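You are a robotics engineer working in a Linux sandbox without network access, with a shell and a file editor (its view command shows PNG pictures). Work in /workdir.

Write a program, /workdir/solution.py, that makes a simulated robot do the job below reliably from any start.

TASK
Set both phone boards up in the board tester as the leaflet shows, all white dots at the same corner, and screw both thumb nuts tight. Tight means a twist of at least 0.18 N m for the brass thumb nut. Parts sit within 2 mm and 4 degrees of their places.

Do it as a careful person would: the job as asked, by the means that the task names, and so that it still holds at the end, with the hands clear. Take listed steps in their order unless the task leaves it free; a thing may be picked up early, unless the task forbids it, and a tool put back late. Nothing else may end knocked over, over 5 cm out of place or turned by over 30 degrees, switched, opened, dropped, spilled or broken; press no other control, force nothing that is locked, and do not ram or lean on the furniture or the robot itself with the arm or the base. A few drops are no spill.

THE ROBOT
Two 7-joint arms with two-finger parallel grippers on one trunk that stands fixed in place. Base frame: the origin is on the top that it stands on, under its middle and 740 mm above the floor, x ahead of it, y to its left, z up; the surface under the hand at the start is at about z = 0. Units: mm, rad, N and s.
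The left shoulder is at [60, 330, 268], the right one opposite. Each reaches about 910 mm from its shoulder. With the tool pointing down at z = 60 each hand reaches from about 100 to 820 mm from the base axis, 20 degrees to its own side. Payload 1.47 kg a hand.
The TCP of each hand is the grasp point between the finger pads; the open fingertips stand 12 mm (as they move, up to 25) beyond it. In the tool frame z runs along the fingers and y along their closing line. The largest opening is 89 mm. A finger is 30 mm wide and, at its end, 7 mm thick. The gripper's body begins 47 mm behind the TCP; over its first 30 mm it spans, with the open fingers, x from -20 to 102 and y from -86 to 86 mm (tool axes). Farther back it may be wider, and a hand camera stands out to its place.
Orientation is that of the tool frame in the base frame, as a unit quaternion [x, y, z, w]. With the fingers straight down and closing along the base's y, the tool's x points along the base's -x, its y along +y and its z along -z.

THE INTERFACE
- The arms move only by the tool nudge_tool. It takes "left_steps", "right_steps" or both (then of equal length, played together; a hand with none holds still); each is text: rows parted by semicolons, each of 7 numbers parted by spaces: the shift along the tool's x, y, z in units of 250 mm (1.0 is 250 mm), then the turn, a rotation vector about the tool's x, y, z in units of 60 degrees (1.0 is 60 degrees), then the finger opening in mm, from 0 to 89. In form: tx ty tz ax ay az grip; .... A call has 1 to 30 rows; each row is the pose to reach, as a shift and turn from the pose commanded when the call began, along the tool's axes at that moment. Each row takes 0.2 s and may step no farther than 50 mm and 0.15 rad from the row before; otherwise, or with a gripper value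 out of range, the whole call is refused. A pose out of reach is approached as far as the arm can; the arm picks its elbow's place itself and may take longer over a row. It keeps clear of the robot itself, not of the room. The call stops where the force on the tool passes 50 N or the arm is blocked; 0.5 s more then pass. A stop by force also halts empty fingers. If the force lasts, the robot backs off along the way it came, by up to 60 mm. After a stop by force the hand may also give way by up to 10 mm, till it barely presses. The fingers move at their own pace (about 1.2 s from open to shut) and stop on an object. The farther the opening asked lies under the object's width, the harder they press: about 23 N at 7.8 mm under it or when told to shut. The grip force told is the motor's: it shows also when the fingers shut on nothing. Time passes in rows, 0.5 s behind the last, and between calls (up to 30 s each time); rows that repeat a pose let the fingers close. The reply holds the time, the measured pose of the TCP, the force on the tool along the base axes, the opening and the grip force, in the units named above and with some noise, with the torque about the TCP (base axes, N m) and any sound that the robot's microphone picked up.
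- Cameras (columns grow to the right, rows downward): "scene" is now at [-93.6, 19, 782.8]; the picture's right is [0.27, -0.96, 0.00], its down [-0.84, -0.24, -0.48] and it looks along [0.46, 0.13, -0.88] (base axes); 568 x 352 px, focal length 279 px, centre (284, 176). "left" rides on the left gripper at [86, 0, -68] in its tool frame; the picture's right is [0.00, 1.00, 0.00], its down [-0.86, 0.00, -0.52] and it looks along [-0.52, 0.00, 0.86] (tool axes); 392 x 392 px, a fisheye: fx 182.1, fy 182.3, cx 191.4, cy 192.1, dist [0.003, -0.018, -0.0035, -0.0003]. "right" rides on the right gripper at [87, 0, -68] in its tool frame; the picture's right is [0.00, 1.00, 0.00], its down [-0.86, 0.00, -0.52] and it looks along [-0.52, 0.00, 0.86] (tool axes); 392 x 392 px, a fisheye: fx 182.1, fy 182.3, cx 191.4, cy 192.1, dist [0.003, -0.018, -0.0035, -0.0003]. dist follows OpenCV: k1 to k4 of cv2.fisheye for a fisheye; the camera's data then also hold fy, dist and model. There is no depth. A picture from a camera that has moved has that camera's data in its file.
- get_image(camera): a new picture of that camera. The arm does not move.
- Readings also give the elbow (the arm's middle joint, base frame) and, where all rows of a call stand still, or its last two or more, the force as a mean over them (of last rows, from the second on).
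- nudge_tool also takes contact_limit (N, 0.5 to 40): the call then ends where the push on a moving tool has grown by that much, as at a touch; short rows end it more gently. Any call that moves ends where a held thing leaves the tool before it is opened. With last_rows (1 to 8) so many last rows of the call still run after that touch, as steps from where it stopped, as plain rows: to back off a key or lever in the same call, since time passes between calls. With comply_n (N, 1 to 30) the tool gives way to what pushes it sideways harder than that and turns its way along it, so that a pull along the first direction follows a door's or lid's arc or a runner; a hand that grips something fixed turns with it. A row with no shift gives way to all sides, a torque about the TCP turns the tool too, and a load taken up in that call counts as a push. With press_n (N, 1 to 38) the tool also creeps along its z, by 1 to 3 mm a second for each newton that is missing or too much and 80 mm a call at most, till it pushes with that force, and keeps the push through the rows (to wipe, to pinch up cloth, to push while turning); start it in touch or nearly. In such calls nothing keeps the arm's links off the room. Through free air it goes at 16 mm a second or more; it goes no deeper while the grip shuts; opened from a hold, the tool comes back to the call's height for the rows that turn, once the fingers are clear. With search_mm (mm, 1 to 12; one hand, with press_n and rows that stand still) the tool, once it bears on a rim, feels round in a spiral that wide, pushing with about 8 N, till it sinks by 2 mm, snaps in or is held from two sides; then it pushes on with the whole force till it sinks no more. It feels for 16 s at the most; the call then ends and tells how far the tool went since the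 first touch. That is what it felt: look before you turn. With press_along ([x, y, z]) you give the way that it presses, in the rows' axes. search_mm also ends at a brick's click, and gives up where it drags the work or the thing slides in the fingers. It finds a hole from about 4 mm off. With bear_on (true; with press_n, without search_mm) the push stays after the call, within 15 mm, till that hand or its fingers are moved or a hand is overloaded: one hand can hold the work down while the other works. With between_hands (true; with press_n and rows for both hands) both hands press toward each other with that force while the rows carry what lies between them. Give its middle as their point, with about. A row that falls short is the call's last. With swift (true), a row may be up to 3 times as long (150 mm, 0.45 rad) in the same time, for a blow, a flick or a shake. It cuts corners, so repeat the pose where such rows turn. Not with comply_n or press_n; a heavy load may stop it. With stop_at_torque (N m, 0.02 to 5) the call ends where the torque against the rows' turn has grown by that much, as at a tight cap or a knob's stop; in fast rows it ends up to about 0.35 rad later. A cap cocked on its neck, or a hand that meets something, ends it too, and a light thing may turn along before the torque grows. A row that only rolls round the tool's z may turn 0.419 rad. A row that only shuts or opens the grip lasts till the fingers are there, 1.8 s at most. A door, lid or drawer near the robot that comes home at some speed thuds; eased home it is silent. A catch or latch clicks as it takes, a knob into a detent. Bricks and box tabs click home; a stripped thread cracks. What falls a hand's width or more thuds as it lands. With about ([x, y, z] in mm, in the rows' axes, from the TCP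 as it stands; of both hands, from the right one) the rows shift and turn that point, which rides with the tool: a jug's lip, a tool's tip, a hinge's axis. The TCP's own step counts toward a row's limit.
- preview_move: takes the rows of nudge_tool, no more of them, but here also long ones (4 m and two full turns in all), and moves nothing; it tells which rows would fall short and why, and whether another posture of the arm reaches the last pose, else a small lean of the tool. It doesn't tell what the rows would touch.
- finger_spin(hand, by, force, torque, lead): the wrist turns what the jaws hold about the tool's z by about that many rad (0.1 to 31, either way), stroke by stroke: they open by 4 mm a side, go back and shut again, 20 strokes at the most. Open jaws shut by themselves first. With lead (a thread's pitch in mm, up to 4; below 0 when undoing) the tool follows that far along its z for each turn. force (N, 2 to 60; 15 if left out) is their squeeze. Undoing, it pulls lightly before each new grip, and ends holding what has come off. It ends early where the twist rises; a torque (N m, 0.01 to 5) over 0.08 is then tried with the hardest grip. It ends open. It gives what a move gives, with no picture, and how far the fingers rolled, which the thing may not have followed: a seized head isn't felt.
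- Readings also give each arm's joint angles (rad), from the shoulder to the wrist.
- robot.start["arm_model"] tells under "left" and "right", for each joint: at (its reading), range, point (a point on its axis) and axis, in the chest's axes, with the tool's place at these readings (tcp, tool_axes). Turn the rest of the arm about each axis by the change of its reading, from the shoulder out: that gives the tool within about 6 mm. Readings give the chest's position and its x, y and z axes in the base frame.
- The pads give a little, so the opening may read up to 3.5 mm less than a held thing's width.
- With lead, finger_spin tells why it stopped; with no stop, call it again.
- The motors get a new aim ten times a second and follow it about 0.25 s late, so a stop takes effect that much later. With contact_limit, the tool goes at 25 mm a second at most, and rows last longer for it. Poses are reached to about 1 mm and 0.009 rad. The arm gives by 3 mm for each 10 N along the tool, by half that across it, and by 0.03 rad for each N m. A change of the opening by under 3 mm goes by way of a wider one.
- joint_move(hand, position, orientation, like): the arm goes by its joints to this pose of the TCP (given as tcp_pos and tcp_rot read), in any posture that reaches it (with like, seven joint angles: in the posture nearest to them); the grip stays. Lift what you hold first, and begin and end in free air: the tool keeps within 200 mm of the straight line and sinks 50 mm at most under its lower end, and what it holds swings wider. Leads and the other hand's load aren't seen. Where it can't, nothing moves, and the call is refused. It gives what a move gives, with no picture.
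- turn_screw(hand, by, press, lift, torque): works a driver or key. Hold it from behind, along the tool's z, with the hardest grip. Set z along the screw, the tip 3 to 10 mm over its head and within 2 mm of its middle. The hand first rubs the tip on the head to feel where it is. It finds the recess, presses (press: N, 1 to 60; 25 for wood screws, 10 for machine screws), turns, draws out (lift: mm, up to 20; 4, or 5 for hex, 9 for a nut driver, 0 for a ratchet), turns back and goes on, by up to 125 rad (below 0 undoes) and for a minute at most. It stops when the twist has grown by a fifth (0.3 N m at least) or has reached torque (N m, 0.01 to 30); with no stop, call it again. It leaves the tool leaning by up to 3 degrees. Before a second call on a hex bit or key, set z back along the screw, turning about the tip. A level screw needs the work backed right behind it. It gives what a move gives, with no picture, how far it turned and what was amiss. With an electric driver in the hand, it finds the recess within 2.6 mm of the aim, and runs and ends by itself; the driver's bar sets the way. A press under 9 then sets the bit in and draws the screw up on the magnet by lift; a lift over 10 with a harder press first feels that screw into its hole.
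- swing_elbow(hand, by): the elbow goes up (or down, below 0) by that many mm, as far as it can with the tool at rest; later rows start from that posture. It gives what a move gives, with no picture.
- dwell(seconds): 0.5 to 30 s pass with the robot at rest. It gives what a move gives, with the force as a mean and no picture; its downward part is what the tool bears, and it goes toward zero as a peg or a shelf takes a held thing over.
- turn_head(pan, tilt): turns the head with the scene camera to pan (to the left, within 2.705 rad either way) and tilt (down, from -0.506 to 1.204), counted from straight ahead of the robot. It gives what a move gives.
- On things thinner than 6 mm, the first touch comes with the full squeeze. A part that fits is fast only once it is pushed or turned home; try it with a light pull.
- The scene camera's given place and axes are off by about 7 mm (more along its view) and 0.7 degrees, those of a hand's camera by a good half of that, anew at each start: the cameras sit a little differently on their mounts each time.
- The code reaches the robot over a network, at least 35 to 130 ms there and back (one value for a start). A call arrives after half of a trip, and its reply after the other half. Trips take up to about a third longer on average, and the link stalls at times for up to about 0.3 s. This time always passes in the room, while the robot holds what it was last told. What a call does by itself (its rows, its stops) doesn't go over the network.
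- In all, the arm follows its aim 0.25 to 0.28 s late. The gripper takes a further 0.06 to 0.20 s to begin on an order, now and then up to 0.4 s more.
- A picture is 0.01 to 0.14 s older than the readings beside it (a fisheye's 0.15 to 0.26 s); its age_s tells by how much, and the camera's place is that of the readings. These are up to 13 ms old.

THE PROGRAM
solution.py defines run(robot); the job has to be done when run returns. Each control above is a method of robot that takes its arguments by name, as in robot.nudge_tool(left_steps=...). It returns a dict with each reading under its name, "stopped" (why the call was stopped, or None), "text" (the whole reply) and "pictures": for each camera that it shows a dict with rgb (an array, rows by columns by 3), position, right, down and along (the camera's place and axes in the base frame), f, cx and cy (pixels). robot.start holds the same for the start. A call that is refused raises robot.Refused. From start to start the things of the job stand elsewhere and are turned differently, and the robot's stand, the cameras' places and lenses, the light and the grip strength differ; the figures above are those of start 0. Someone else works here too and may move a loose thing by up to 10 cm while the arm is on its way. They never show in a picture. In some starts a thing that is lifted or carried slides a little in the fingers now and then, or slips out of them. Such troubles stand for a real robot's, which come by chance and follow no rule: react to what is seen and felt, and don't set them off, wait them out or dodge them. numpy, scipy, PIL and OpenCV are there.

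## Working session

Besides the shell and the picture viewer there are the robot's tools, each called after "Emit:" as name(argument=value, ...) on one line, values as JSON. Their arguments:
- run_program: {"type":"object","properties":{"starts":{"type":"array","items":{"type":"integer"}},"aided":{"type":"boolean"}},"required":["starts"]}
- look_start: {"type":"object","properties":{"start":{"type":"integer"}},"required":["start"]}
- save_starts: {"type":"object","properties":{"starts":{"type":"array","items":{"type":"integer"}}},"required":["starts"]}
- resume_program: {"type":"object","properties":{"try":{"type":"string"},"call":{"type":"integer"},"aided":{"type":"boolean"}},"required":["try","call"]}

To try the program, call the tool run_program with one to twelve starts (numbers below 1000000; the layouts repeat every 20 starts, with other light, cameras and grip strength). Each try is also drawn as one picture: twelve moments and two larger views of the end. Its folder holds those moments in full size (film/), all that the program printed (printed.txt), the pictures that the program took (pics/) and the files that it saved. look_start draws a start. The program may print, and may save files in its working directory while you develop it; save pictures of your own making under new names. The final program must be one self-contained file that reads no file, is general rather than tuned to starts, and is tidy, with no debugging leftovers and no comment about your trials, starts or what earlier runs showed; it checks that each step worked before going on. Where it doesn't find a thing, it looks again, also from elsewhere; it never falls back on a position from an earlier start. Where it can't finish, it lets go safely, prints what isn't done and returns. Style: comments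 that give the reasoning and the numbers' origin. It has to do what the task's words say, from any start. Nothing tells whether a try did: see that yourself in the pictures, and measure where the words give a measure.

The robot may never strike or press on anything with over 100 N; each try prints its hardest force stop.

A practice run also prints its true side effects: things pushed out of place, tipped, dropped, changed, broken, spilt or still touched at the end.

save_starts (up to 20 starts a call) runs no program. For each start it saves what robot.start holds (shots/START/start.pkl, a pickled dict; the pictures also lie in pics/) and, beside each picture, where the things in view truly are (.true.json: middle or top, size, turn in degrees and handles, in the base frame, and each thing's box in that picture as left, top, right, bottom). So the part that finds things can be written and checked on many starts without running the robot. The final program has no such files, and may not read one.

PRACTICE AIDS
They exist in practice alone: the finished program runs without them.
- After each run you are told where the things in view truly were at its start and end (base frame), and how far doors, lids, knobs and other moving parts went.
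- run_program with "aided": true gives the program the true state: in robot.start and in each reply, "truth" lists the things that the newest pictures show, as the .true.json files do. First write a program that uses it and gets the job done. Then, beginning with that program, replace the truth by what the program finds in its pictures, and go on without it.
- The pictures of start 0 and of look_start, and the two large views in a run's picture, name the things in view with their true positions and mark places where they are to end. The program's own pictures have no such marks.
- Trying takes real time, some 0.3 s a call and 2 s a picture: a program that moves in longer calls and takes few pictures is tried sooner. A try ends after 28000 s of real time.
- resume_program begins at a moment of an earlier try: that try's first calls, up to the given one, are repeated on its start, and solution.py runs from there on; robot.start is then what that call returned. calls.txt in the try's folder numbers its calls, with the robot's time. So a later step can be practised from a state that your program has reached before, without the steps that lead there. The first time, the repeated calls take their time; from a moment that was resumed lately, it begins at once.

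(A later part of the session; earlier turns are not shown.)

Emit:
run_program(starts=[0,1], aided=true)

```text
start 0: the program ran to its end; ended at 351 s after 350 calls; force stops 0; side effects: none; picture: runs/012_start0/film.png
truly, at the start (base frame, mm): tester base middle [256.0, 22.0, 29.0], turned 85.0 degrees; locating plate middle [370.0, 289.0, 22.0], turned -103.0 degrees; signal board middle [489.0, -83.0, 19.0], turned -101.0 degrees; pin plate middle [453.0, 270.0, 22.0], turned -103.0 degrees; logic board middle [418.0, -69.0, 19.0], turned -101.0 degrees; pressure plate middle [287.0, 308.0, 21.0], turned -103.0 degrees; brass thumb nut middle [241.0, -213.0, 8.0], turned -54.0 degrees; brass thumb nut middle [493.0, -173.0, 17.0], turned -91.0 degrees; board rest middle [448.0, -103.0, 9.0], turned -101.0 degrees; plate rest middle [370.0, 289.0, 9.0], turned -103.0 degrees; board tester leaflet middle [659.0, 14.0, 133.0], turned -88.0 degrees
truly, at the end (base frame, mm): tester base middle [256.0, 22.0, 29.0], turned 85.0 degrees; locating plate middle [256.0, 22.0, 25.0], turned 85.0 degrees; pin plate middle [256.0, 22.0, 34.0], turned 85.0 degrees; logic board middle [243.0, 6.0, 40.0], turned 70.0 degrees; pressure plate middle [287.0, 308.0, 21.0], turned -103.0 degrees; brass thumb nut middle [241.0, -213.0, 8.0], turned -54.0 degrees; brass thumb nut middle [493.0, -173.0, 17.0], turned -91.0 degrees; board rest middle [448.0, -103.0, 9.0], turned -101.0 degrees; plate rest middle [370.0, 289.0, 9.0], turned -103.0 degrees; board tester leaflet middle [659.0, 14.0, 133.0], turned -88.0 degrees
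w 83.25 tilt 0.0 q 0.43 n 42 TRUE [252.0, 2.0] yaw 85.0 tilt 23 z [35.0, 62.0] 
 331.9    fit_edges logic board [255.97 22.80 35.53] yaw 83.34 tilt 0.0 q 0.37 n 36 TRUE [252.0, 2.0] yaw 85.0 tilt 23 z [35.0, 62.0] 
 331.9 OFF logic board [0.65 0.81 35.00] yaw -1.29 tilt 0.0 q 0.43
 335.1 #333 look 28 left [257.8 50.5 100.8] yaw -95.0 lean [ 1.2 27.6] j7 -69 elbow z 550
 335.1    spot logic board ['0.66 [253.16  -0.44]']
 335.1    measure logic board [253.03 1.08 49.11] yaw 85.63 tilt 24.9 q 0.98 n 95 TRUE [252.0, 2.0] yaw 85.0 tilt 23 z [35.0, 62.0] 
 338.0   grip 40.0 gap 40.4 force 0.1 F [-0.5, 0.0, -0.2] z 100.5
 342.2 #342   approach in 4 calls miss [-0.2   0.49 -0.16] rot [0.31 0.04 0.21]
 344.8 #343   feel from [-0.2   0.49 13.84] free miss [-0.2  -0.81  0.24] rot [-0.35 -0.11  0.18] z 70.5 F [0.0, 0.8, -0.5] gap 40.4
 349.8   grip 18.0 gap 19.1 force 3.9 F [1.0, 6.8, 12.0] z 72.2
 349.8 SETBACK the fingers did not close on the logic board
 350.8 #350 TEXT ['stopped in row 2 (left hand): the held thing left the tool; the commanded pose is now the measured one']
 350.8 SETBACK the left arm stopped: stopped in row 2 (left hand): the held thing left the tool; the commanded pose is now the measured one
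Traceback (most recent call last):
  File "solution.py", line 1270, in experiment
    try: job.stack_next()
         ~~~~~~~~~~~~~~^^
  File "solution.py", line 1138, in stack_next
    self.take(shape, where, tool)
    ~~~~~~~~~^^^^^^^^^^^^^^^^^^^^
  File "solution.py", line 1019, in take
    raise Setback(f"the fingers did not close on the {shape.name}")
<run_path>.Setback: the fingers did not close on the logic board

During handling of the above exception, another exception occurred:

Traceback (most recent call last):
  File "solution.py", line 1240, in run
    try: (experiment if 'experiment' in globals() else _run)(spy)
         ~~~~~~~~~~~~~~~~~~~~~~~~~~~~~~~~~~~~~~~~~~~~~~~~~~~^^^^^
  File "solution.py", line 1273, in experiment
    job.arm.rise(); job.arm.grip(OPEN)
    ~~~~~~~~~~~~^^
  File "solution.py", line 691, in rise
    self.move(line(self.tool, at_height(self.tool, z), stride=stride))
    ~~~~~~~~~^^^^^^^^^^^^^^^^^^^^^^^^^^^^^^^^^^^^^^^^^^^^^^^^^^^^^^^^^
  File "solution.py", line 679, in move
    raise Setback(f"the {self.side} arm stopped: {reason}")
<run_path>.Setback: the left arm stopped: stopped in row 2 (left hand): the held thing left the tool; the commanded pose is now the measured one

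 350.8 END real 466 s, calls 350, looks 28

start 1: the program ran to its end; ended at 62 s after 55 calls; force stops 0; side effects: none; picture: runs/012_start1/film.png
truly, at the start (base frame, mm): tester base middle [305.0, 63.0, 29.0], turned -82.0 degrees; locating plate middle [334.0, 304.0, 22.0], turned -95.0 degrees; signal board middle [427.0, -123.0, 19.0], turned -98.0 degrees; pin plate middle [419.0, 296.0, 22.0], turned -95.0 degrees; logic board middle [356.0, -114.0, 19.0], turned -98.0 degrees; pressure plate middle [249.0, 312.0, 21.0], turned -95.0 degrees; brass thumb nut middle [158.0, -149.0, 8.0], turned -84.0 degrees; brass thumb nut middle [437.0, -215.0, 17.0], turned 73.0 degrees; board tester leaflet middle [589.0, -7.0, 133.0], turned -89.0 degrees; board rest middle [388.0, -146.0, 9.0], turned -98.0 degrees; plate rest middle [334.0, 304.0, 9.0], turned -95.0 degrees
truly, at the end (base frame, mm): tester base middle [305.0, 63.0, 29.0], turned -82.0 degrees; locating plate middle [349.0, 224.0, 17.0], turned -101.0 degrees; signal board middle [427.0, -123.0, 19.0], turned -98.0 degrees; pin plate middle [419.0, 296.0, 22.0], turned -95.0 degrees; logic board middle [356.0, -114.0, 19.0], turned -98.0 degrees; pressure plate middle [249.0, 312.0, 21.0], turned -95.0 degrees; brass thumb nut middle [158.0, -149.0, 8.0], turned -84.0 degrees; brass thumb nut middle [437.0, -215.0, 17.0], turned 73.0 degrees; plate rest middle [334.0, 304.0, 9.0], turned -95.0 degrees; board tester leaflet middle [589.0, -7.0, 133.0], turned -89.0 degrees; board rest middle [388.0, -146.0, 9.0], turned -98.0 degrees
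107.]', '0.11 [ 97. -65.]']
  28.8    spot locating plate ['0.81 [331. 310.]', '0.18 [ 481. -146.]', '0.11 [ 358. -116.]', '0.11 [ 97. 100.]']
  39.6 #32 look 5 left [327.3 271.5 100.5] yaw 87.7 lean [-0.2  0. ] j7 87 elbow z 547
  39.6    spot locating plate ['0.85 [333. 302.]', '0.15 [409. 422.]', '0.14 [219. 230.]', '0.13 [251. 424.]']
  39.6    measure locating plate [333.34 303.72 16.42] yaw -95.49 tilt 0.0 q 0.94 n 113 TRUE [334.0, 304.0] yaw -95.0 tilt 0 z [17.0, 26.0] 
  48.0 #41 look 6 left [336.9 341.9 100.0] yaw -95.2 lean [-0.3 -0. ] j7 -87 elbow z 549
  48.0    spot locating plate ['0.84 [333.34 301.72]', '0.14 [449.34 379.72]', '0.12 [209.34 415.72]', '0.12 [411.34 187.72]']
  48.0    measure locating plate [333.25 304.14 15.87] yaw -95.57 tilt 0.0 q 0.93 n 111 TRUE [334.0, 304.0] yaw -95.0 tilt 0 z [17.0, 26.0] 
  49.9   grip 66.0 gap 65.9 force 0.1 F [-0.2, -0.7, 0.9] z 100.0
  53.9 #50   approach in 4 calls miss [0.25 0.06 0.49] rot [-0.23  0.25  0.31]
  56.4 #51   feel from [ 0.25  0.06 14.49] free miss [-0.15 -0.04 -0.11] rot [-0.08 -0.08 -0.26] z 39.4 F [-0.1, 0.0, 0.0] gap 65.9
  58.3   grip 44.0 gap 51.8 force 27.0 F [0.0, 0.5, -0.6] z 39.5
  61.5 #55 TEXT ['stopped in row 6 (left hand): the held thing left the tool; the commanded pose is now the measured one']
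  61.5 SETBACK the left arm stopped: stopped in row 6 (left hand): the held thing left the tool; the commanded pose is now the measured one
Traceback (most recent call last):
  File "solution.py", line 1240, in run
    try: (experiment if 'experiment' in globals() else _run)(spy)
         ~~~~~~~~~~~~~~~~~~~~~~~~~~~~~~~~~~~~~~~~~~~~~~~~~~~^^^^^
  File "solution.py", line 1270, in experiment
    try: job.stack_next()
         ~~~~~~~~~~~~~~^^
  File "solution.py", line 1147, in stack_next
    self.put_plate(shape)
    ~~~~~~~~~~~~~~^^^^^^^
  File "solution.py", line 1074, in put_plate
    target = self.aim(pose(shape.seat * UP))
  File "solution.py", line 1045, in aim
    arm.travel(station)
    ~~~~~~~~~~^^^^^^^^^
  File "solution.py", line 768, in travel
    self.move([item for leg in legs for item in line(*leg, stride=30)])
    ~~~~~~~~~^^^^^^^^^^^^^^^^^^^^^^^^^^^^^^^^^^^^^^^^^^^^^^^^^^^^^^^^^^
  File "solution.py", line 679, in move
    raise Setback(f"the {self.side} arm stopped: {reason}")
<run_path>.Setback: the left arm stopped: stopped in row 6 (left hand): the held thing left the tool; the commanded pose is now the measured one

  61.5 END real 77 s, calls 55, looks 6
```

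```bash
cd /workdir; cut -c1-220 runs/012_start0/printed.txt | grep -v "spot " | sed -n 8,190p; cut -c1-220 runs/012_start1/printed.txt | grep -v "spot " | head -9
```

```text
  34.0    measure locating plate [370.07 288.39 17.34] yaw -102.74 tilt 0.0 q 1.00 n 120 TRUE [370.0, 289.0] yaw -103.0 tilt 0 z [17.0, 26.0] 
  42.3 #40 look 6 left [363.1 253.5 99.8] yaw 77.3 lean [ 0.  -0.2] j7 85 elbow z 562
  42.3    measure locating plate [369.94 288.84 17.02] yaw -102.79 tilt 0.0 q 0.93 n 112 TRUE [370.0, 289.0] yaw -103.0 tilt 0 z [17.0, 26.0] 
  44.4   grip 66.0 gap 65.9 force 0.1 F [0.7, -0.9, -0.2] z 99.5
  48.7 #49   approach in 4 calls miss [-0.74 -0.34 -0.16] rot [-0.09 -0.07  0.12]
  51.2 #50   feel from [-0.74 -0.34 13.84] free miss [0.86 0.56 0.44] rot [ 0.27  0.21 -0.04] z 41.1 F [0.4, -0.4, -0.8] gap 65.9
  52.9   grip 44.0 gap 52.2 force 22.6 F [-0.4, 0.3, 0.0] z 41.1
  61.9 #57 look 7 left [258.8 58.0 100.5] yaw -95.5 lean [0.4 0. ] j7 -45 elbow z 563
  61.9    measure_held locating plate [259.60 59.43 76.38] yaw 84.36 tilt 0.1 q 0.96 n 81 TRUE [259.0, 60.0] yaw 84.0 tilt 0 z [76.0, 86.0] 
  61.9    fit_edges tester base [256.94 22.14 0.13] yaw 84.58 tilt 0.0 q 0.96 n 68 TRUE [256.0, 22.0] yaw 85.0 tilt 0 z [0.0, 58.0] 
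  66.4 #62   approach in 4 calls miss [-0.11  0.15 -0.23] rot [-0.29 -0.15  0.22]
  68.0 #63   feel from [ 0.    0.   42.77] TOUCH miss [ 0.3   0.3  39.17] rot [-0.  0. -0.] z 80.4 F [0.8, 0.9, -1.1] gap 52.2
  72.2 #64 TEXT ['the left tool went since the first touch: [-0.4, 0.6, -36.1]', 'stopped in row 2 (left hand): it sank and bears again, or is held from two sides; the commanded pose is now the measured one']
  73.3 #65   feel from [0.   0.   2.67] TOUCH miss [ 0.1  -0.2   2.67] rot [-0.  0.  0.] z 43.9 F [0.3, -0.8, -0.8] gap 52.2
  74.8   grip 62.0 gap 62.3 force 0.0 F [-0.5, 0.3, 0.0] z 43.8
  77.5   grip 89.0 gap 88.7 force 0.2 F [-0.2, 0.6, 1.3] z 100.4
  79.8 #73 look 8 left [261.2 57.2 99.6] yaw -95.1 lean [ 0.  -0.1] j7 -45 elbow z 565
  79.8    fit_edges tester base [257.06 21.91 -0.09] yaw 84.60 tilt 0.0 q 0.98 n 122 TRUE [256.0, 22.0] yaw 85.0 tilt 0 z [0.0, 58.0] 
  79.8    fit_edges locating plate [257.04 21.55 19.91] yaw 85.02 tilt 0.0 q 0.93 n 111 TRUE [257.0, 22.0] yaw 85.0 tilt 0 z [20.0, 29.0] 
  79.8    fit_edges locating plate [257.04 21.55 19.91] yaw 85.02 tilt 0.0 q 0.93 n 111 TRUE [257.0, 22.0] yaw 85.0 tilt 0 z [20.0, 29.0] 
  79.8    fit_edges locating plate [257.04 21.55 19.91] yaw 85.02 tilt 0.0 q 0.93 n 111 TRUE [257.0, 22.0] yaw 85.0 tilt 0 z [20.0, 29.0] 
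  79.8 OFF locating plate [-0.36 -0.01 20.00] yaw 0.42 tilt 0.0 q 0.93
  91.8 #82 look 9 left [467.4 -132.6 101.3] yaw 74.9 lean [-0.1 -0.6] j7 122 elbow z 478
  91.8    measure signal board [489.05 -82.62 17.49] yaw -100.84 tilt 0.0 q 1.00 n 103 TRUE [489.0, -83.0] yaw -101.0 tilt 0 z [17.0, 20.0] 
  94.2   grip 40.0 gap 40.6 force 0.0 F [-0.2, -0.5, 0.3] z 101.0
  98.7 #91   approach in 4 calls miss [0.05 0.12 0.29] rot [ 0.09  0.07 -0.03]
 101.3 #92   feel from [ 0.05  0.12 14.29] free miss [ 0.25 -0.28 -0.41] rot [ 0.09  0.07 -0.03] z 40.4 F [-0.1, -0.1, 0.4] gap 40.6
 103.0   grip 18.0 gap 26.2 force 22.7 F [0.0, 0.0, 0.5] z 40.7
 111.9 #99 look 10 left [260.2 56.8 99.5] yaw -95.2 lean [-0.   0.2] j7 -45 elbow z 566
 111.9    measure_held signal board [260.88 56.66 76.33] yaw 84.52 tilt 1.2 q 1.00 n 49 TRUE [260.0, 57.0] yaw 85.0 tilt 0 z [76.0, 79.0] 
 111.9    fit_edges tester base [257.15 22.28 0.17] yaw 84.56 tilt 0.0 q 0.97 n 97 TRUE [256.0, 22.0] yaw 85.0 tilt 0 z [0.0, 58.0] 
 111.9    fit_edges locating plate [257.18 21.94 20.17] yaw 85.01 tilt 0.0 q 0.93 n 88 TRUE [257.0, 22.0] yaw 85.0 tilt 0 z [20.0, 29.0] 
 117.1 #104   approach in 4 calls miss [ 0.13 -0.01  0.31] rot [-0.09  0.26 -0.02]
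 118.8 #105   feel from [ 0.13 -0.01  8.31] TOUCH miss [ 0.03 -0.01  2.41] rot [-0.03 -0.31  0.14] z 51.8 F [0.4, 0.5, -0.6] gap 26.2
 120.0   grip 36.0 gap 35.9 force 0.1 F [0.2, -0.1, -1.1] z 51.8
 122.9   grip 89.0 gap 88.8 force 0.1 F [-0.4, 0.4, -0.1] z 100.4
 125.2 #113 look 11 left [260.5 56.8 99.8] yaw -95.2 lean [-0.4 -0.4] j7 -45 elbow z 566
 125.2    fit_edges tester base [256.88 22.11 -0.18] yaw 84.54 tilt 0.0 q 0.97 n 120 TRUE [256.0, 22.0] yaw 85.0 tilt 0 z [0.0, 58.0] 
 125.2    fit_edges locating plate [256.90 21.51 19.82] yaw 84.99 tilt 0.0 q 0.93 n 112 TRUE [256.0, 22.0] yaw 85.0 tilt 0 z [20.0, 29.0] 
 125.2    fit_edges signal board [257.06 21.25 25.82] yaw 85.03 tilt 0.0 q 0.99 n 92 TRUE [257.0, 22.0] yaw 85.0 tilt 0 z [26.0, 29.0] 
 125.2    fit_edges signal board [257.06 21.25 25.82] yaw 85.03 tilt 0.0 q 0.99 n 92 TRUE [257.0, 22.0] yaw 85.0 tilt 0 z [26.0, 29.0] 
 125.2    fit_edges signal board [257.06 21.25 25.82] yaw 85.03 tilt 0.0 q 0.99 n 92 TRUE [257.0, 22.0] yaw 85.0 tilt 0 z [26.0, 29.0] 
 125.2 OFF signal board [-0.24 -0.18 26.00] yaw 0.04 tilt 0.0 q 0.99
 130.6 #121 look 12 left [457.4 301.3 99.5] yaw -104.2 lean [0.1 0.1] j7 -100 elbow z 561
 130.6    measure pin plate [453.09 269.34 17.11] yaw -102.83 tilt 0.0 q 0.97 n 111 TRUE [453.0, 270.0] yaw -103.0 tilt 0 z [17.0, 26.0] 
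 139.1 #130 look 13 left [446.0 234.8 99.6] yaw 77.2 lean [ 0.  -0.1] j7 91 elbow z 563
 139.1    measure pin plate [452.82 269.97 16.76] yaw -102.78 tilt 0.0 q 0.99 n 113 TRUE [453.0, 270.0] yaw -103.0 tilt 0 z [17.0, 26.0] 
 140.9   grip 58.0 gap 57.5 force 0.0 F [-0.6, -0.1, 0.1] z 99.6
 145.2 #139   approach in 4 calls miss [ 0.48  0.03 -0.68] rot [-0.07  0.09 -0.05]
 147.6 #140   feel from [ 0.48  0.03 13.32] free miss [ 0.18 -0.47 -0.48] rot [-0.07  0.09 -0.05] z 41.1 F [-0.1, -0.1, 0.1] gap 57.5
 149.4   grip 36.0 gap 44.0 force 22.3 F [-0.5, -1.0, -0.2] z 41.3
 158.6 #147 look 14 left [259.8 56.9 100.2] yaw -95.3 lean [-0.  -0.2] j7 -41 elbow z 564
 158.6    measure_held pin plate [260.33 57.38 75.66] yaw 84.86 tilt 0.1 q 0.96 n 75 TRUE [260.0, 58.0] yaw 85.0 tilt 0 z [76.0, 85.0] 
 158.6    fit_edges tester base [257.08 22.08 0.10] yaw 84.58 tilt 0.0 q 0.99 n 94 TRUE [256.0, 22.0] yaw 85.0 tilt 0 z [0.0, 58.0] 
 163.1 #152   approach in 4 calls miss [ 0.27 -0.24 -0.63] rot [ 0.08  0.04 -0.13]
 164.7 #153   feel from [ 0.    0.   33.37] TOUCH miss [-0.3   0.7  29.87] rot [ 0. -0.  0.] z 80.5 F [0.3, 0.9, -0.1] gap 44.0
 168.3 #154 TEXT ['the left tool went since the first touch: [-0.2, 0.3, -26.8]', 'stopped in row 2 (left hand): it sank and bears again, or is held from two sides; the commanded pose is now the measured one']
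 169.4 #155   feel from [0.   0.   2.77] TOUCH miss [0.1  0.   2.77] rot [-0.  0. -0.] z 53.4 F [0.1, -0.1, 0.7] gap 44.0
 170.4   grip 54.0 gap 54.0 force 0.2 F [0.4, 0.0, 0.5] z 53.3
 173.2   grip 89.0 gap 89.1 force 0.1 F [-0.5, 0.5, 0.0] z 100.4
 175.4 #163 look 15 left [261.0 56.2 99.2] yaw -95.2 lean [ 0.1 -0.1] j7 -42 elbow z 564
 175.4    fit_edges tester base [257.02 22.16 0.00] yaw 84.55 tilt 0.0 q 0.98 n 121 TRUE [256.0, 22.0] yaw 85.0 tilt 0 z [0.0, 58.0] 
 175.4    fit_edges pin plate [257.30 21.62 29.00] yaw 84.77 tilt 0.0 q 0.92 n 105 TRUE [257.0, 22.0] yaw 85.0 tilt 0 z [29.0, 38.0] 
 175.4    fit_edges pin plate [257.30 21.62 29.00] yaw 84.77 tilt 0.0 q 0.92 n 105 TRUE [257.0, 22.0] yaw 85.0 tilt 0 z [29.0, 38.0] 
 175.4    fit_edges pin plate [257.45 23.94 29.00] yaw 84.72 tilt 0.0 q 0.74 n 84 TRUE [257.0, 22.0] yaw 85.0 tilt 0 z [29.0, 38.0] 
 175.4 OFF pin plate [-0.51 -0.33 29.00] yaw 0.22 tilt 0.0 q 0.92
 185.6 #171 look 16 left [416.3 -11.8 100.0] yaw -97.7 lean [-0.5 -0.2] j7 -55 elbow z 539
 185.6    measure logic board [418.31 -69.47 17.45] yaw -100.77 tilt 0.0 q 0.99 n 106 TRUE [418.0, -69.0] yaw -101.0 tilt 0 z [17.0, 20.0] 
 187.9   grip 40.0 gap 40.5 force 0.1 F [-0.6, 0.7, -0.1] z 99.8
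 192.2 #180   approach in 4 calls miss [0.29 0.27 0.83] rot [ 0.   0.  -0.1]
 194.8 #181   feel from [ 0.29  0.27 14.83] free miss [-0.61 -0.53 -0.47] rot [ 0.   0.  -0.1] z 40.3 F [1.2, 0.6, 0.0] gap 40.5
 198.9   grip 18.0 gap 26.1 force 22.1 F [-0.3, -0.4, -0.3] z 40.1
 208.1 #191 look 17 left [254.2 -13.5 100.3] yaw 84.5 lean [-0.1  0.1] j7 146 elbow z 562
 208.1    measure_held logic board [256.25 5.35 84.03] yaw 84.23 tilt 6.0 q 0.77 n 50 TRUE [253.0, -14.0] yaw 84.0 tilt 0 z [77.0, 80.0] 
 208.1    fit_edges tester base [256.78 22.21 0.32] yaw 84.63 tilt 0.0 q 1.00 n 92 TRUE [256.0, 22.0] yaw 85.0 tilt 0 z [0.0, 58.0] 
 208.1    fit_edges pin plate [256.87 21.96 29.32] yaw 84.73 tilt 0.0 q 0.95 n 62 TRUE [257.0, 22.0] yaw 85.0 tilt 0 z [29.0, 38.0] 
 214.4 #196   approach in 4 calls miss [ 0.46 -0.92  6.86] rot [-0.13  0.28 -0.01]
 215.4 #197   feel from [ 0.46 -0.92 14.86] TOUCH miss [ 0.16 -1.12 15.26] rot [ 0.1  -0.14 -0.02] z 64.8 F [-0.3, 1.7, 3.7] gap 26.1
 220.6   grip 36.0 gap 35.9 force 0.1 F [-0.6, 0.1, 0.6] z 63.7
 223.3   grip 89.0 gap 88.9 force 0.1 F [0.4, 0.0, 0.0] z 100.1
 231.1 #211 look 18 left [260.3 57.2 100.2] yaw -95.2 lean [-0.1 -0.2] j7 -33 elbow z 563
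 231.1    fit_edges tester base [256.97 22.21 0.09] yaw 84.55 tilt 0.0 q 0.95 n 118 TRUE [256.0, 22.0] yaw 85.0 tilt 0 z [0.0, 58.0] 
 231.1    fit_edges pin plate [256.66 22.50 29.10] yaw 84.63 tilt 0.0 q 0.85 n 97 TRUE [256.0, 23.0] yaw 85.0 tilt 0 z [29.0, 38.0] 
 231.1    fit_edges logic board [256.56 20.17 35.10] yaw 84.91 tilt 0.0 q 0.31 n 30 TRUE [256.0, 5.0] yaw 84.0 tilt 22 z [35.0, 61.0] 
 231.1    fit_edges logic board [256.54 20.08 35.10] yaw 84.83 tilt 0.0 q 0.32 n 31 TRUE [256.0, 5.0] yaw 84.0 tilt 22 z [35.0, 61.0] 
 231.1    fit_edges logic board [257.11 25.01 35.10] yaw 84.41 tilt 0.0 q 0.54 n 52 TRUE [256.0, 5.0] yaw 84.0 tilt 22 z [35.0, 61.0] 
 231.1 OFF logic board [2.54 -0.21 35.00] yaw -0.22 tilt 0.0 q 0.54
 233.3   grip 4.0 gap 3.5 force 0.1 F [0.2, 0.4, -0.8] z 99.8
 238.2 #217   approach in 4 calls miss [0.49 0.39 0.79] rot [-0.16  0.01 -0.09]
 239.2 #218   feel from [ 0.49  0.39 10.79] TOUCH miss [ 0.19  0.49 10.49] rot [-0.16  0.01 -0.09] z 71.6 F [0.2, 1.4, 0.2] gap 0.1
 242.3 coaxed tips z 47.2 [-0.4, 3.4, 3.7]
 245.3   grip 89.0 gap 88.9 force 0.1 F [0.2, 0.2, -0.1] z 99.3
 247.5 #226 look 19 left [260.3 57.3 100.2] yaw -95.6 lean [0. 0.] j7 -34 elbow z 562
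 247.5    fit_edges tester base [256.89 22.11 -0.10] yaw 84.61 tilt 0.0 q 0.96 n 119 TRUE [256.0, 22.0] yaw 85.0 tilt 0 z [0.0, 58.0] 
 247.5    fit_edges pin plate [256.57 21.68 28.90] yaw 84.62 tilt 0.0 q 0.89 n 102 TRUE [256.0, 22.0] yaw 85.0 tilt 0 z [29.0, 38.0] 
 247.5    fit_edges logic board [256.60 21.46 34.90] yaw 84.85 tilt 0.0 q 0.46 n 45 TRUE [255.0, 1.0] yaw 84.0 tilt 23 z [35.0, 62.0] 
 247.5    fit_edges logic board [255.93 16.34 34.90] yaw 84.91 tilt 0.0 q 0.45 n 44 TRUE [255.0, 1.0] yaw 84.0 tilt 23 z [35.0, 62.0] 
 247.5    fit_edges logic board [257.40 27.27 34.90] yaw 85.47 tilt 0.0 q 0.64 n 62 TRUE [255.0, 1.0] yaw 84.0 tilt 23 z [35.0, 62.0] 
 247.5 OFF logic board [5.64 -0.30 35.00] yaw 0.85 tilt 0.0 q 0.64
 249.7   grip 4.0 gap 4.3 force 0.1 F [-0.2, 0.1, 0.4] z 99.9
 254.4 #232   approach in 4 calls miss [ 0.   -0.57  0.38] rot [-0.16  0.01 -0.09]
 255.8 #233   feel from [ 0.   -0.57 10.38] TOUCH miss [ 0.1  -0.17  6.98] rot [-0.16  0.01 -0.09] z 67.9 F [-0.9, 0.0, 0.2] gap 0.1
 259.7 coaxed tips z 43.8 [-0.2, 1.3, 2.4]
 262.9   grip 89.0 gap 88.4 force 0.1 F [-0.2, -0.1, -0.8] z 98.8
 265.1 #241 look 20 left [260.2 57.1 100.4] yaw -95.5 lean [-0.   0.1] j7 -35 elbow z 566
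 265.1    fit_edges tester base [257.00 22.11 -0.03] yaw 84.58 tilt 0.0 q 0.98 n 121 TRUE [256.0, 22.0] yaw 85.0 tilt 0 z [0.0, 58.0] 
 265.1    fit_edges pin plate [256.66 21.68 28.97] yaw 84.60 tilt 0.0 q 0.83 n 95 TRUE [256.0, 22.0] yaw 85.0 tilt 0 z [29.0, 38.0] 
 265.1    fit_edges logic board [256.90 21.26 34.97] yaw 85.70 tilt 0.0 q 0.52 n 50 TRUE [254.0, -5.0] yaw 85.0 tilt 26 z [35.0, 65.0] 
 265.1    fit_edges logic board [256.59 21.26 34.97] yaw 86.41 tilt 0.0 q 0.47 n 46 TRUE [254.0, -5.0] yaw 85.0 tilt 26 z [35.0, 65.0] 
 265.1    fit_edges logic board [257.30 24.82 34.97] yaw 85.20 tilt 0.0 q 0.51 n 49 TRUE [254.0, -5.0] yaw 85.0 tilt 26 z [35.0, 65.0] 
 265.1 OFF logic board [-0.40 -0.28 35.00] yaw 1.10 tilt 0.0 q 0.52
 265.1 SETBACK the logic board is not in its place
 266.2   grip 89.0 gap 88.4 force 0.1 F [-0.2, 0.4, -0.4] z 99.9
 268.4 #250 look 21 left [262.5 75.2 100.3] yaw -95.5 lean [-0.1  0.1] j7 -35 elbow z 562
 268.4    measure logic board [253.10 -8.83 37.05] yaw 81.65 tilt 0.0 q 0.57 n 61 TRUE [254.0, -5.0] yaw 85.0 tilt 26 z [35.0, 65.0] 
 268.4    measure logic board [254.91 -5.97 49.21] yaw 85.00 tilt 26.4 q 0.95 n 83 TRUE [254.0, -5.0] yaw 85.0 tilt 26 z [35.0, 65.0] 
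 272.7 #258 look 22 left [260.4 53.6 100.6] yaw -94.6 lean [-1.1 26. ] j7 -58 elbow z 543
 272.7    measure logic board [254.81 -5.54 49.68] yaw 84.94 tilt 25.5 q 1.00 n 97 TRUE [254.0, -5.0] yaw 85.0 tilt 26 z [35.0, 65.0] 
 276.4 #267 look 23 left [260.4 56.6 100.3] yaw -95.4 lean [0.2 0.2] j7 -34 elbow z 564
 276.4    fit_edges tester base [257.00 22.03 0.47] yaw 84.58 tilt 0.0 q 0.98 n 121 TRUE [256.0, 22.0] yaw 85.0 tilt 0 z [0.0, 58.0] 
 276.4    fit_edges pin plate [256.69 21.62 29.47] yaw 84.56 tilt 0.0 q 0.84 n 96 TRUE [256.0, 22.0] yaw 85.0 tilt 0 z [29.0, 38.0] 
 276.4    fit_edges logic board [256.92 21.37 35.47] yaw 85.61 tilt 0.0 q 0.54 n 52 TRUE [254.0, -5.0] yaw 85.0 tilt 26 z [35.0, 65.0] 
 276.4    fit_edges logic board [256.96 21.37 35.47] yaw 85.51 tilt 0.0 q 0.55 n 53 TRUE [254.0, -5.0] yaw 85.0 tilt 26 z [35.0, 65.0] 
 276.4    fit_edges logic board [256.45 24.54 35.47] yaw 87.13 tilt 0.0 q 0.46 n 45 TRUE [254.0, -5.0] yaw 85.0 tilt 26 z [35.0, 65.0] 
 276.4 OFF logic board [-0.22 -0.30 35.00] yaw 0.95 tilt 0.0 q 0.55
 278.6   grip 4.0 gap 3.2 force 0.2 F [0.1, 0.2, 0.5] z 99.9
 283.2 #273   approach in 4 calls miss [0.54 0.53 0.71] rot [-0.07  0.25  0.03]
 284.8 #274   feel from [ 0.54  0.53 10.71] TOUCH miss [ 0.24 -0.17  7.31] rot [-0.16  0.17  0.03] z 68.8 F [-0.5, 0.0, 0.8] gap 1.9
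 287.1 coaxed tips z 43.2 [-0.1, 0.2, 3.1]
 290.3   grip 89.0 gap 89.0 force 0.0 F [-0.4, 1.1, -0.5] z 99.0
 292.6 #282 look 24 left [260.0 56.5 100.4] yaw -95.5 lean [ 0.2 -0.2] j7 -35 elbow z 564
 292.6    fit_edges tester base [256.92 21.95 0.05] yaw 84.60 tilt 0.0 q 0.96 n 119 TRUE [256.0, 22.0] yaw 85.0 tilt 0 z [0.0, 58.0] 
 292.6    fit_edges pin plate [256.56 21.64 29.05] yaw 84.63 tilt 0.0 q 0.84 n 96 TRUE [256.0, 22.0] yaw 85.0 tilt 0 z [29.0, 38.0] 
 292.6    fit_edges logic board [257.51 21.11 35.05] yaw 87.26 tilt 0.0 q 0.54 n 52 TRUE [254.0, -5.0] yaw 85.0 tilt 26 z [35.0, 65.0] 
 292.6    fit_edges logic board [256.76 21.11 35.05] yaw 85.38 tilt 0.0 q 0.59 n 57 TRUE [254.0, -5.0] yaw 85.0 tilt 26 z [35.0, 65.0] 
 292.6    fit_edges logic board [257.13 24.44 35.05] yaw 85.21 tilt 0.0 q 0.68 n 66 TRUE [254.0, -5.0] yaw 85.0 tilt 26 z [35.0, 65.0] 
 292.6 OFF logic board [2.84 -0.31 35.00] yaw 0.58 tilt 0.0 q 0.68
 294.8   grip 4.0 gap 4.5 force 0.2 F [0.1, 0.1, 0.0] z 100.0
 299.4 #288   approach in 4 calls miss [ 0.57  0.06 -0.57] rot [0.01 0.16 0.  ]
 300.8 #289   feel from [0.57 0.06 9.43] TOUCH miss [ 0.67 -0.44  6.63] rot [-0.08  0.08  0.  ] z 67.7 F [0.4, 0.4, 0.5] gap 4.5
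 303.8 coaxed tips z 42.8 [1.2, 0.3, 2.9]
 304.8 #291 TEXT ['stopped in row 3 (left hand): the held thing left the tool; the commanded pose is now the measured one']
 304.8 SETBACK the left arm stopped: stopped in row 3 (left hand): the held thing left the tool; the commanded pose is now the measured one
 308.0   grip 89.0 gap 88.7 force 0.1 F [0.3, -0.7, -0.5] z 98.6
 310.8 #301 look 25 left [259.5 52.4 100.2] yaw -94.5 lean [ 0.8 25.1] j7 -62 elbow z 551
 310.8    measure logic board [253.16 -8.44 50.64] yaw 84.38 tilt 27.8 q 0.97 n 94 TRUE [253.0, -7.0] yaw 84.0 tilt 27 z [35.0, 67.0] 
 314.9 #310 look 26 left [260.7 57.8 101.1] yaw -95.4 lean [-0.1  0.2] j7 -37 elbow z 564
 314.9    fit_edges tester base [257.13 22.22 0.10] yaw 84.59 tilt 0.0 q 0.99 n 123 TRUE [256.0, 22.0] yaw 85.0 tilt 0 z [0.0, 58.0] 
 314.9    fit_edges pin plate [256.71 21.67 29.10] yaw 84.57 tilt 0.0 q 0.77 n 88 TRUE [256.0, 22.0] yaw 85.0 tilt 0 z [29.0, 38.0] 
 314.9    fit_edges logic board [256.20 22.08 35.10] yaw 87.07 tilt 0.0 q 0.38 n 37 TRUE [253.0, -7.0] yaw 84.0 tilt 27 z [35.0, 67.0] 
 314.9    fit_edges logic board [256.58 18.24 35.10] yaw 85.99 tilt 0.0 q 0.49 n 48 TRUE [253.0, -7.0] yaw 84.0 tilt 27 z [35.0, 67.0] 
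 314.9    fit_edges logic board [257.39 24.01 35.10] yaw 84.65 tilt 0.0 q 0.73 n 71 TRUE [253.0, -7.0] yaw 84.0 tilt 27 z [35.0, 67.0] 
 314.9 OFF logic board [2.40 -0.46 35.00] yaw 0.08 tilt 0.0 q 0.73
 317.1   grip 4.0 gap 2.9 force 0.0 F [0.8, -0.2, -0.1] z 100.9
 322.0 #316   approach in 4 calls miss [-0.09  0.09 -0.81] rot [-0.15  0.17 -0.08]
 323.6 #317   feel from [-0.09  0.09  9.19] TOUCH miss [-0.29 -0.11  5.29] rot [-0.15  0.17 -0.08] z 66.4 F [0.7, 0.6, 0.7] gap 2.8
 326.4 coaxed tips z 41.4 [-0.1, 2.8, 3.8]
 329.6   grip 89.0 gap 89.0 force 0.1 F [0.5, -0.6, -0.1] z 99.6
 331.9 #325 look 27 left [261.3 56.3 100.1] yaw -95.4 lean [-0.3 -0.4] j7 -38 elbow z 564
 331.9    fit_edges tester base [256.98 22.41 0.53] yaw 84.60 tilt 0.0 q 0.95 n 118 TRUE [256.0, 22.0] yaw 85.0 tilt 0 z [0.0, 58.0] 
 331.9    fit_edges pin plate [256.66 21.95 29.53] yaw 84.54 tilt 0.0 q 0.89 n 102 TRUE [256.0, 22.0] yaw 85.0 tilt 0 z [29.0, 38.0] 
 331.9    fit_edges logic board [255.92 22.67 35.53] yaw 83.25 tilt 0.0 q 0.43 n 42 TRUE [252.0, 2.0] yaw 85.0 tilt 23 z [35.0, 62.0] 
 331.9    fit_edges logic board [255.23 16.91 35.53] yaw 83.25 tilt 0.0 q 0.43 n 42 TRUE [252.0, 2.0] yaw 85.0 tilt 23 z [35.0, 62.0] 
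 331.9    fit_edges logic board [255.97 22.80 35.53] yaw 83.34 tilt 0.0 q 0.37 n 36 TRUE [252.0, 2.0] yaw 85.0 tilt 23 z [35.0, 62.0] 
 331.9 OFF logic board [0.65 0.81 35.00] yaw -1.29 tilt 0.0 q 0.43
 335.1 #333 look 28 left [257.8 50.5 100.8] yaw -95.0 lean [ 1.2 27.6] j7 -69 elbow z 550
 335.1    measure logic board [253.03 1.08 49.11] yaw 85.63 tilt 24.9 q 0.98 n 95 TRUE [252.0, 2.0] yaw 85.0 tilt 23 z [35.0, 62.0] 
 338.0   grip 40.0 gap 40.4 force 0.1 F [-0.5, 0.0, -0.2] z 100.5
 342.2 #342   approach in 4 calls miss [-0.2   0.49 -0.16] rot [0.31 0.04 0.21]
 344.8 #343   feel from [-0.2   0.49 13.84] free miss [-0.2  -0.81  0.24] rot [-0.35 -0.11  0.18] z 70.5 F [0.0, 0.8, -0.5] gap 40.4
 349.8   grip 18.0 gap 19.1 force 3.9 F [1.0, 6.8, 12.0] z 72.2
 349.8 SETBACK the fingers did not close on the logic board
 350.8 #350 TEXT ['stopped in row 2 (left hand): the held thing left the tool; the commanded pose is now the measured one']
 350.8 SETBACK the left arm stopped: stopped in row 2 (left hand): the held thing left the tool; the commanded pose is now the measured one
Traceback (most recent call last):
  File "solution.py", line 1270, in experiment
    try: job.stack_next()
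         ~~~~~~~~~~~~~~^^
  File "solution.py", line 1138, in stack_next
    self.take(shape, where, tool)
    ~~~~~~~~~^^^^^^^^^^^^^^^^^^^^
  File "solution.py", line 1019, in take
    raise Setback(f"the fingers did not close on the {shape.name}")
```

```bash
cd /workdir && ls -la . src tmp runs | head -120 && cat build.sh
```

```text
.:
total 124
drwxr-xr-x  9 agent agent  4096 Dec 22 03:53 .
drwxr-xr-x 22 root  root   4096 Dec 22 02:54 ..
drwxr-xr-x  2 agent agent  4096 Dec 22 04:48 __pycache__
-rw-r--r--  1 agent agent 13117 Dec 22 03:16 body.py
-rwxr-xr-x  1 agent agent   266 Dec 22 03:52 build.sh
-rw-r--r--  1 agent agent  2627 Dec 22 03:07 lib0.py
drwxr-xr-x  2 agent agent  4096 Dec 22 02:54 pics
drwxr-xr-x 15 agent agent  4096 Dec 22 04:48 runs
drwxr-xr-x 22 agent agent  4096 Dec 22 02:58 shots
-rw-r--r--  1 agent agent 61215 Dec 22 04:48 solution.py
drwxr-xr-x  2 agent agent  4096 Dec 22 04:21 src
drwxr-xr-x  3 agent agent  4096 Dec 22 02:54 start0
drwxr-xr-x  2 agent agent  4096 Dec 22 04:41 tmp

runs:
total 60
drwxr-xr-x 15 agent agent 4096 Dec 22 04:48 .
drwxr-xr-x  9 agent agent 4096 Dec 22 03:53 ..
drwxr-xr-x  4 agent agent 4096 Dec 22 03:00 002_start0
drwxr-xr-x  4 agent agent 4096 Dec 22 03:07 003_start0
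drwxr-xr-x  4 agent agent 4096 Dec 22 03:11 004_start0
drwxr-xr-x  4 agent agent 4096 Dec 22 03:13 005_start0
drwxr-xr-x  4 agent agent 4096 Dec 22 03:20 006_start17
drwxr-xr-x  4 agent agent 4096 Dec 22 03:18 006_start5
drwxr-xr-x  4 agent agent 4096 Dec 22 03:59 007_start0
drwxr-xr-x  4 agent agent 4096 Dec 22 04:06 008_start0
drwxr-xr-x  4 agent agent 4096 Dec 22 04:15 009_start0
drwxr-xr-x  4 agent agent 4096 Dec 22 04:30 010_start0
drwxr-xr-x  4 agent agent 4096 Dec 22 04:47 011_start0
drwxr-xr-x  4 agent agent 4096 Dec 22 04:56 012_start0
drwxr-xr-x  4 agent agent 4096 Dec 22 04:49 012_start1

src:
total 72
drwxr-xr-x 2 agent agent  4096 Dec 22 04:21 .
drwxr-xr-x 9 agent agent  4096 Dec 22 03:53 ..
-rw-r--r-- 1 agent agent  8183 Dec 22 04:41 a_head.py
-rw-r--r-- 1 agent agent 18884 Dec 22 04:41 b_vision.py
-rw-r--r-- 1 agent agent  7928 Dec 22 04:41 c_arm.py
-rw-r--r-- 1 agent agent 18879 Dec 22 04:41 d_job.py
-rw-r--r-- 1 agent agent  5693 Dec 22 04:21 dev.py

tmp:
total 8852
drwxr-xr-x 2 agent agent    4096 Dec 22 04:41 .
drwxr-xr-x 9 agent agent    4096 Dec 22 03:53 ..
-rw-r--r-- 1 agent agent 1254881 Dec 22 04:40 a.png
-rw-r--r-- 1 agent agent 1963176 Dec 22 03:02 b.png
-rw-r--r-- 1 agent agent    1731 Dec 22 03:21 col.py
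-rw-r--r-- 1 agent agent    2351 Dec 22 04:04 e1.py
-rw-r--r-- 1 agent agent    1209 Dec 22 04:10 e2.py
-rw-r--r-- 1 agent agent    3072 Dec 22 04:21 e3.py
-rw-r--r-- 1 agent agent    1648 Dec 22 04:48 e4.py
-rw-r--r-- 1 agent agent    1107 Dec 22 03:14 fit0.pkl
-rw-r--r-- 1 agent agent    5722 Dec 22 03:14 fit0.py
-rw-r--r-- 1 agent agent     814 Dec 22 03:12 kin.py
-rw-r--r-- 1 agent agent   10380 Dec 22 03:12 layouts.json
-rw-r--r-- 1 agent agent    1137 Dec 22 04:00 lib.py
-rw-r--r-- 1 agent agent 2590077 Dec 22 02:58 m0.png
-rw-r--r-- 1 agent agent 3128830 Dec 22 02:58 m1.png
-rw-r--r-- 1 agent agent     841 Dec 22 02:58 mont.py
-rw-r--r-- 1 agent agent    1002 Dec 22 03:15 o1.py
-rw-r--r-- 1 agent agent     275 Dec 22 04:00 sv.py
-rw-r--r-- 1 agent agent    1350 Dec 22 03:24 t1.py
-rw-r--r-- 1 agent agent    2032 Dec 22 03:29 t2.py
-rw-r--r-- 1 agent agent    1055 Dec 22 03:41 t3.py
-rw-r--r-- 1 agent agent    1565 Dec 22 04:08 t4.py
-rw-r--r-- 1 agent agent     594 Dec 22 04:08 t5.py
-rw-r--r-- 1 agent agent    3143 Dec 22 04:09 t6.py
-rw-r--r-- 1 agent agent    1714 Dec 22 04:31 t7.py
-rw-r--r-- 1 agent agent    1505 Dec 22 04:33 t8.py
-rw-r--r-- 1 agent agent     762 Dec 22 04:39 t9.py
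-rw-r--r-- 1 agent agent    1456 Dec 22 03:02 view.py
-rw-r--r-- 1 agent agent     417 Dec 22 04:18 x1.py
#!/bin/sh
# ./build.sh [dev [experiment.py]]
cd /workdir
cat src/a_head.py src/b_vision.py src/c_arm.py src/d_job.py > solution.py
[ "$1" = dev ] && cat src/dev.py >> solution.py
[ -n "$2" ] && cat "$2" >> solution.py
python3 -m py_compile solution.py && echo built
```

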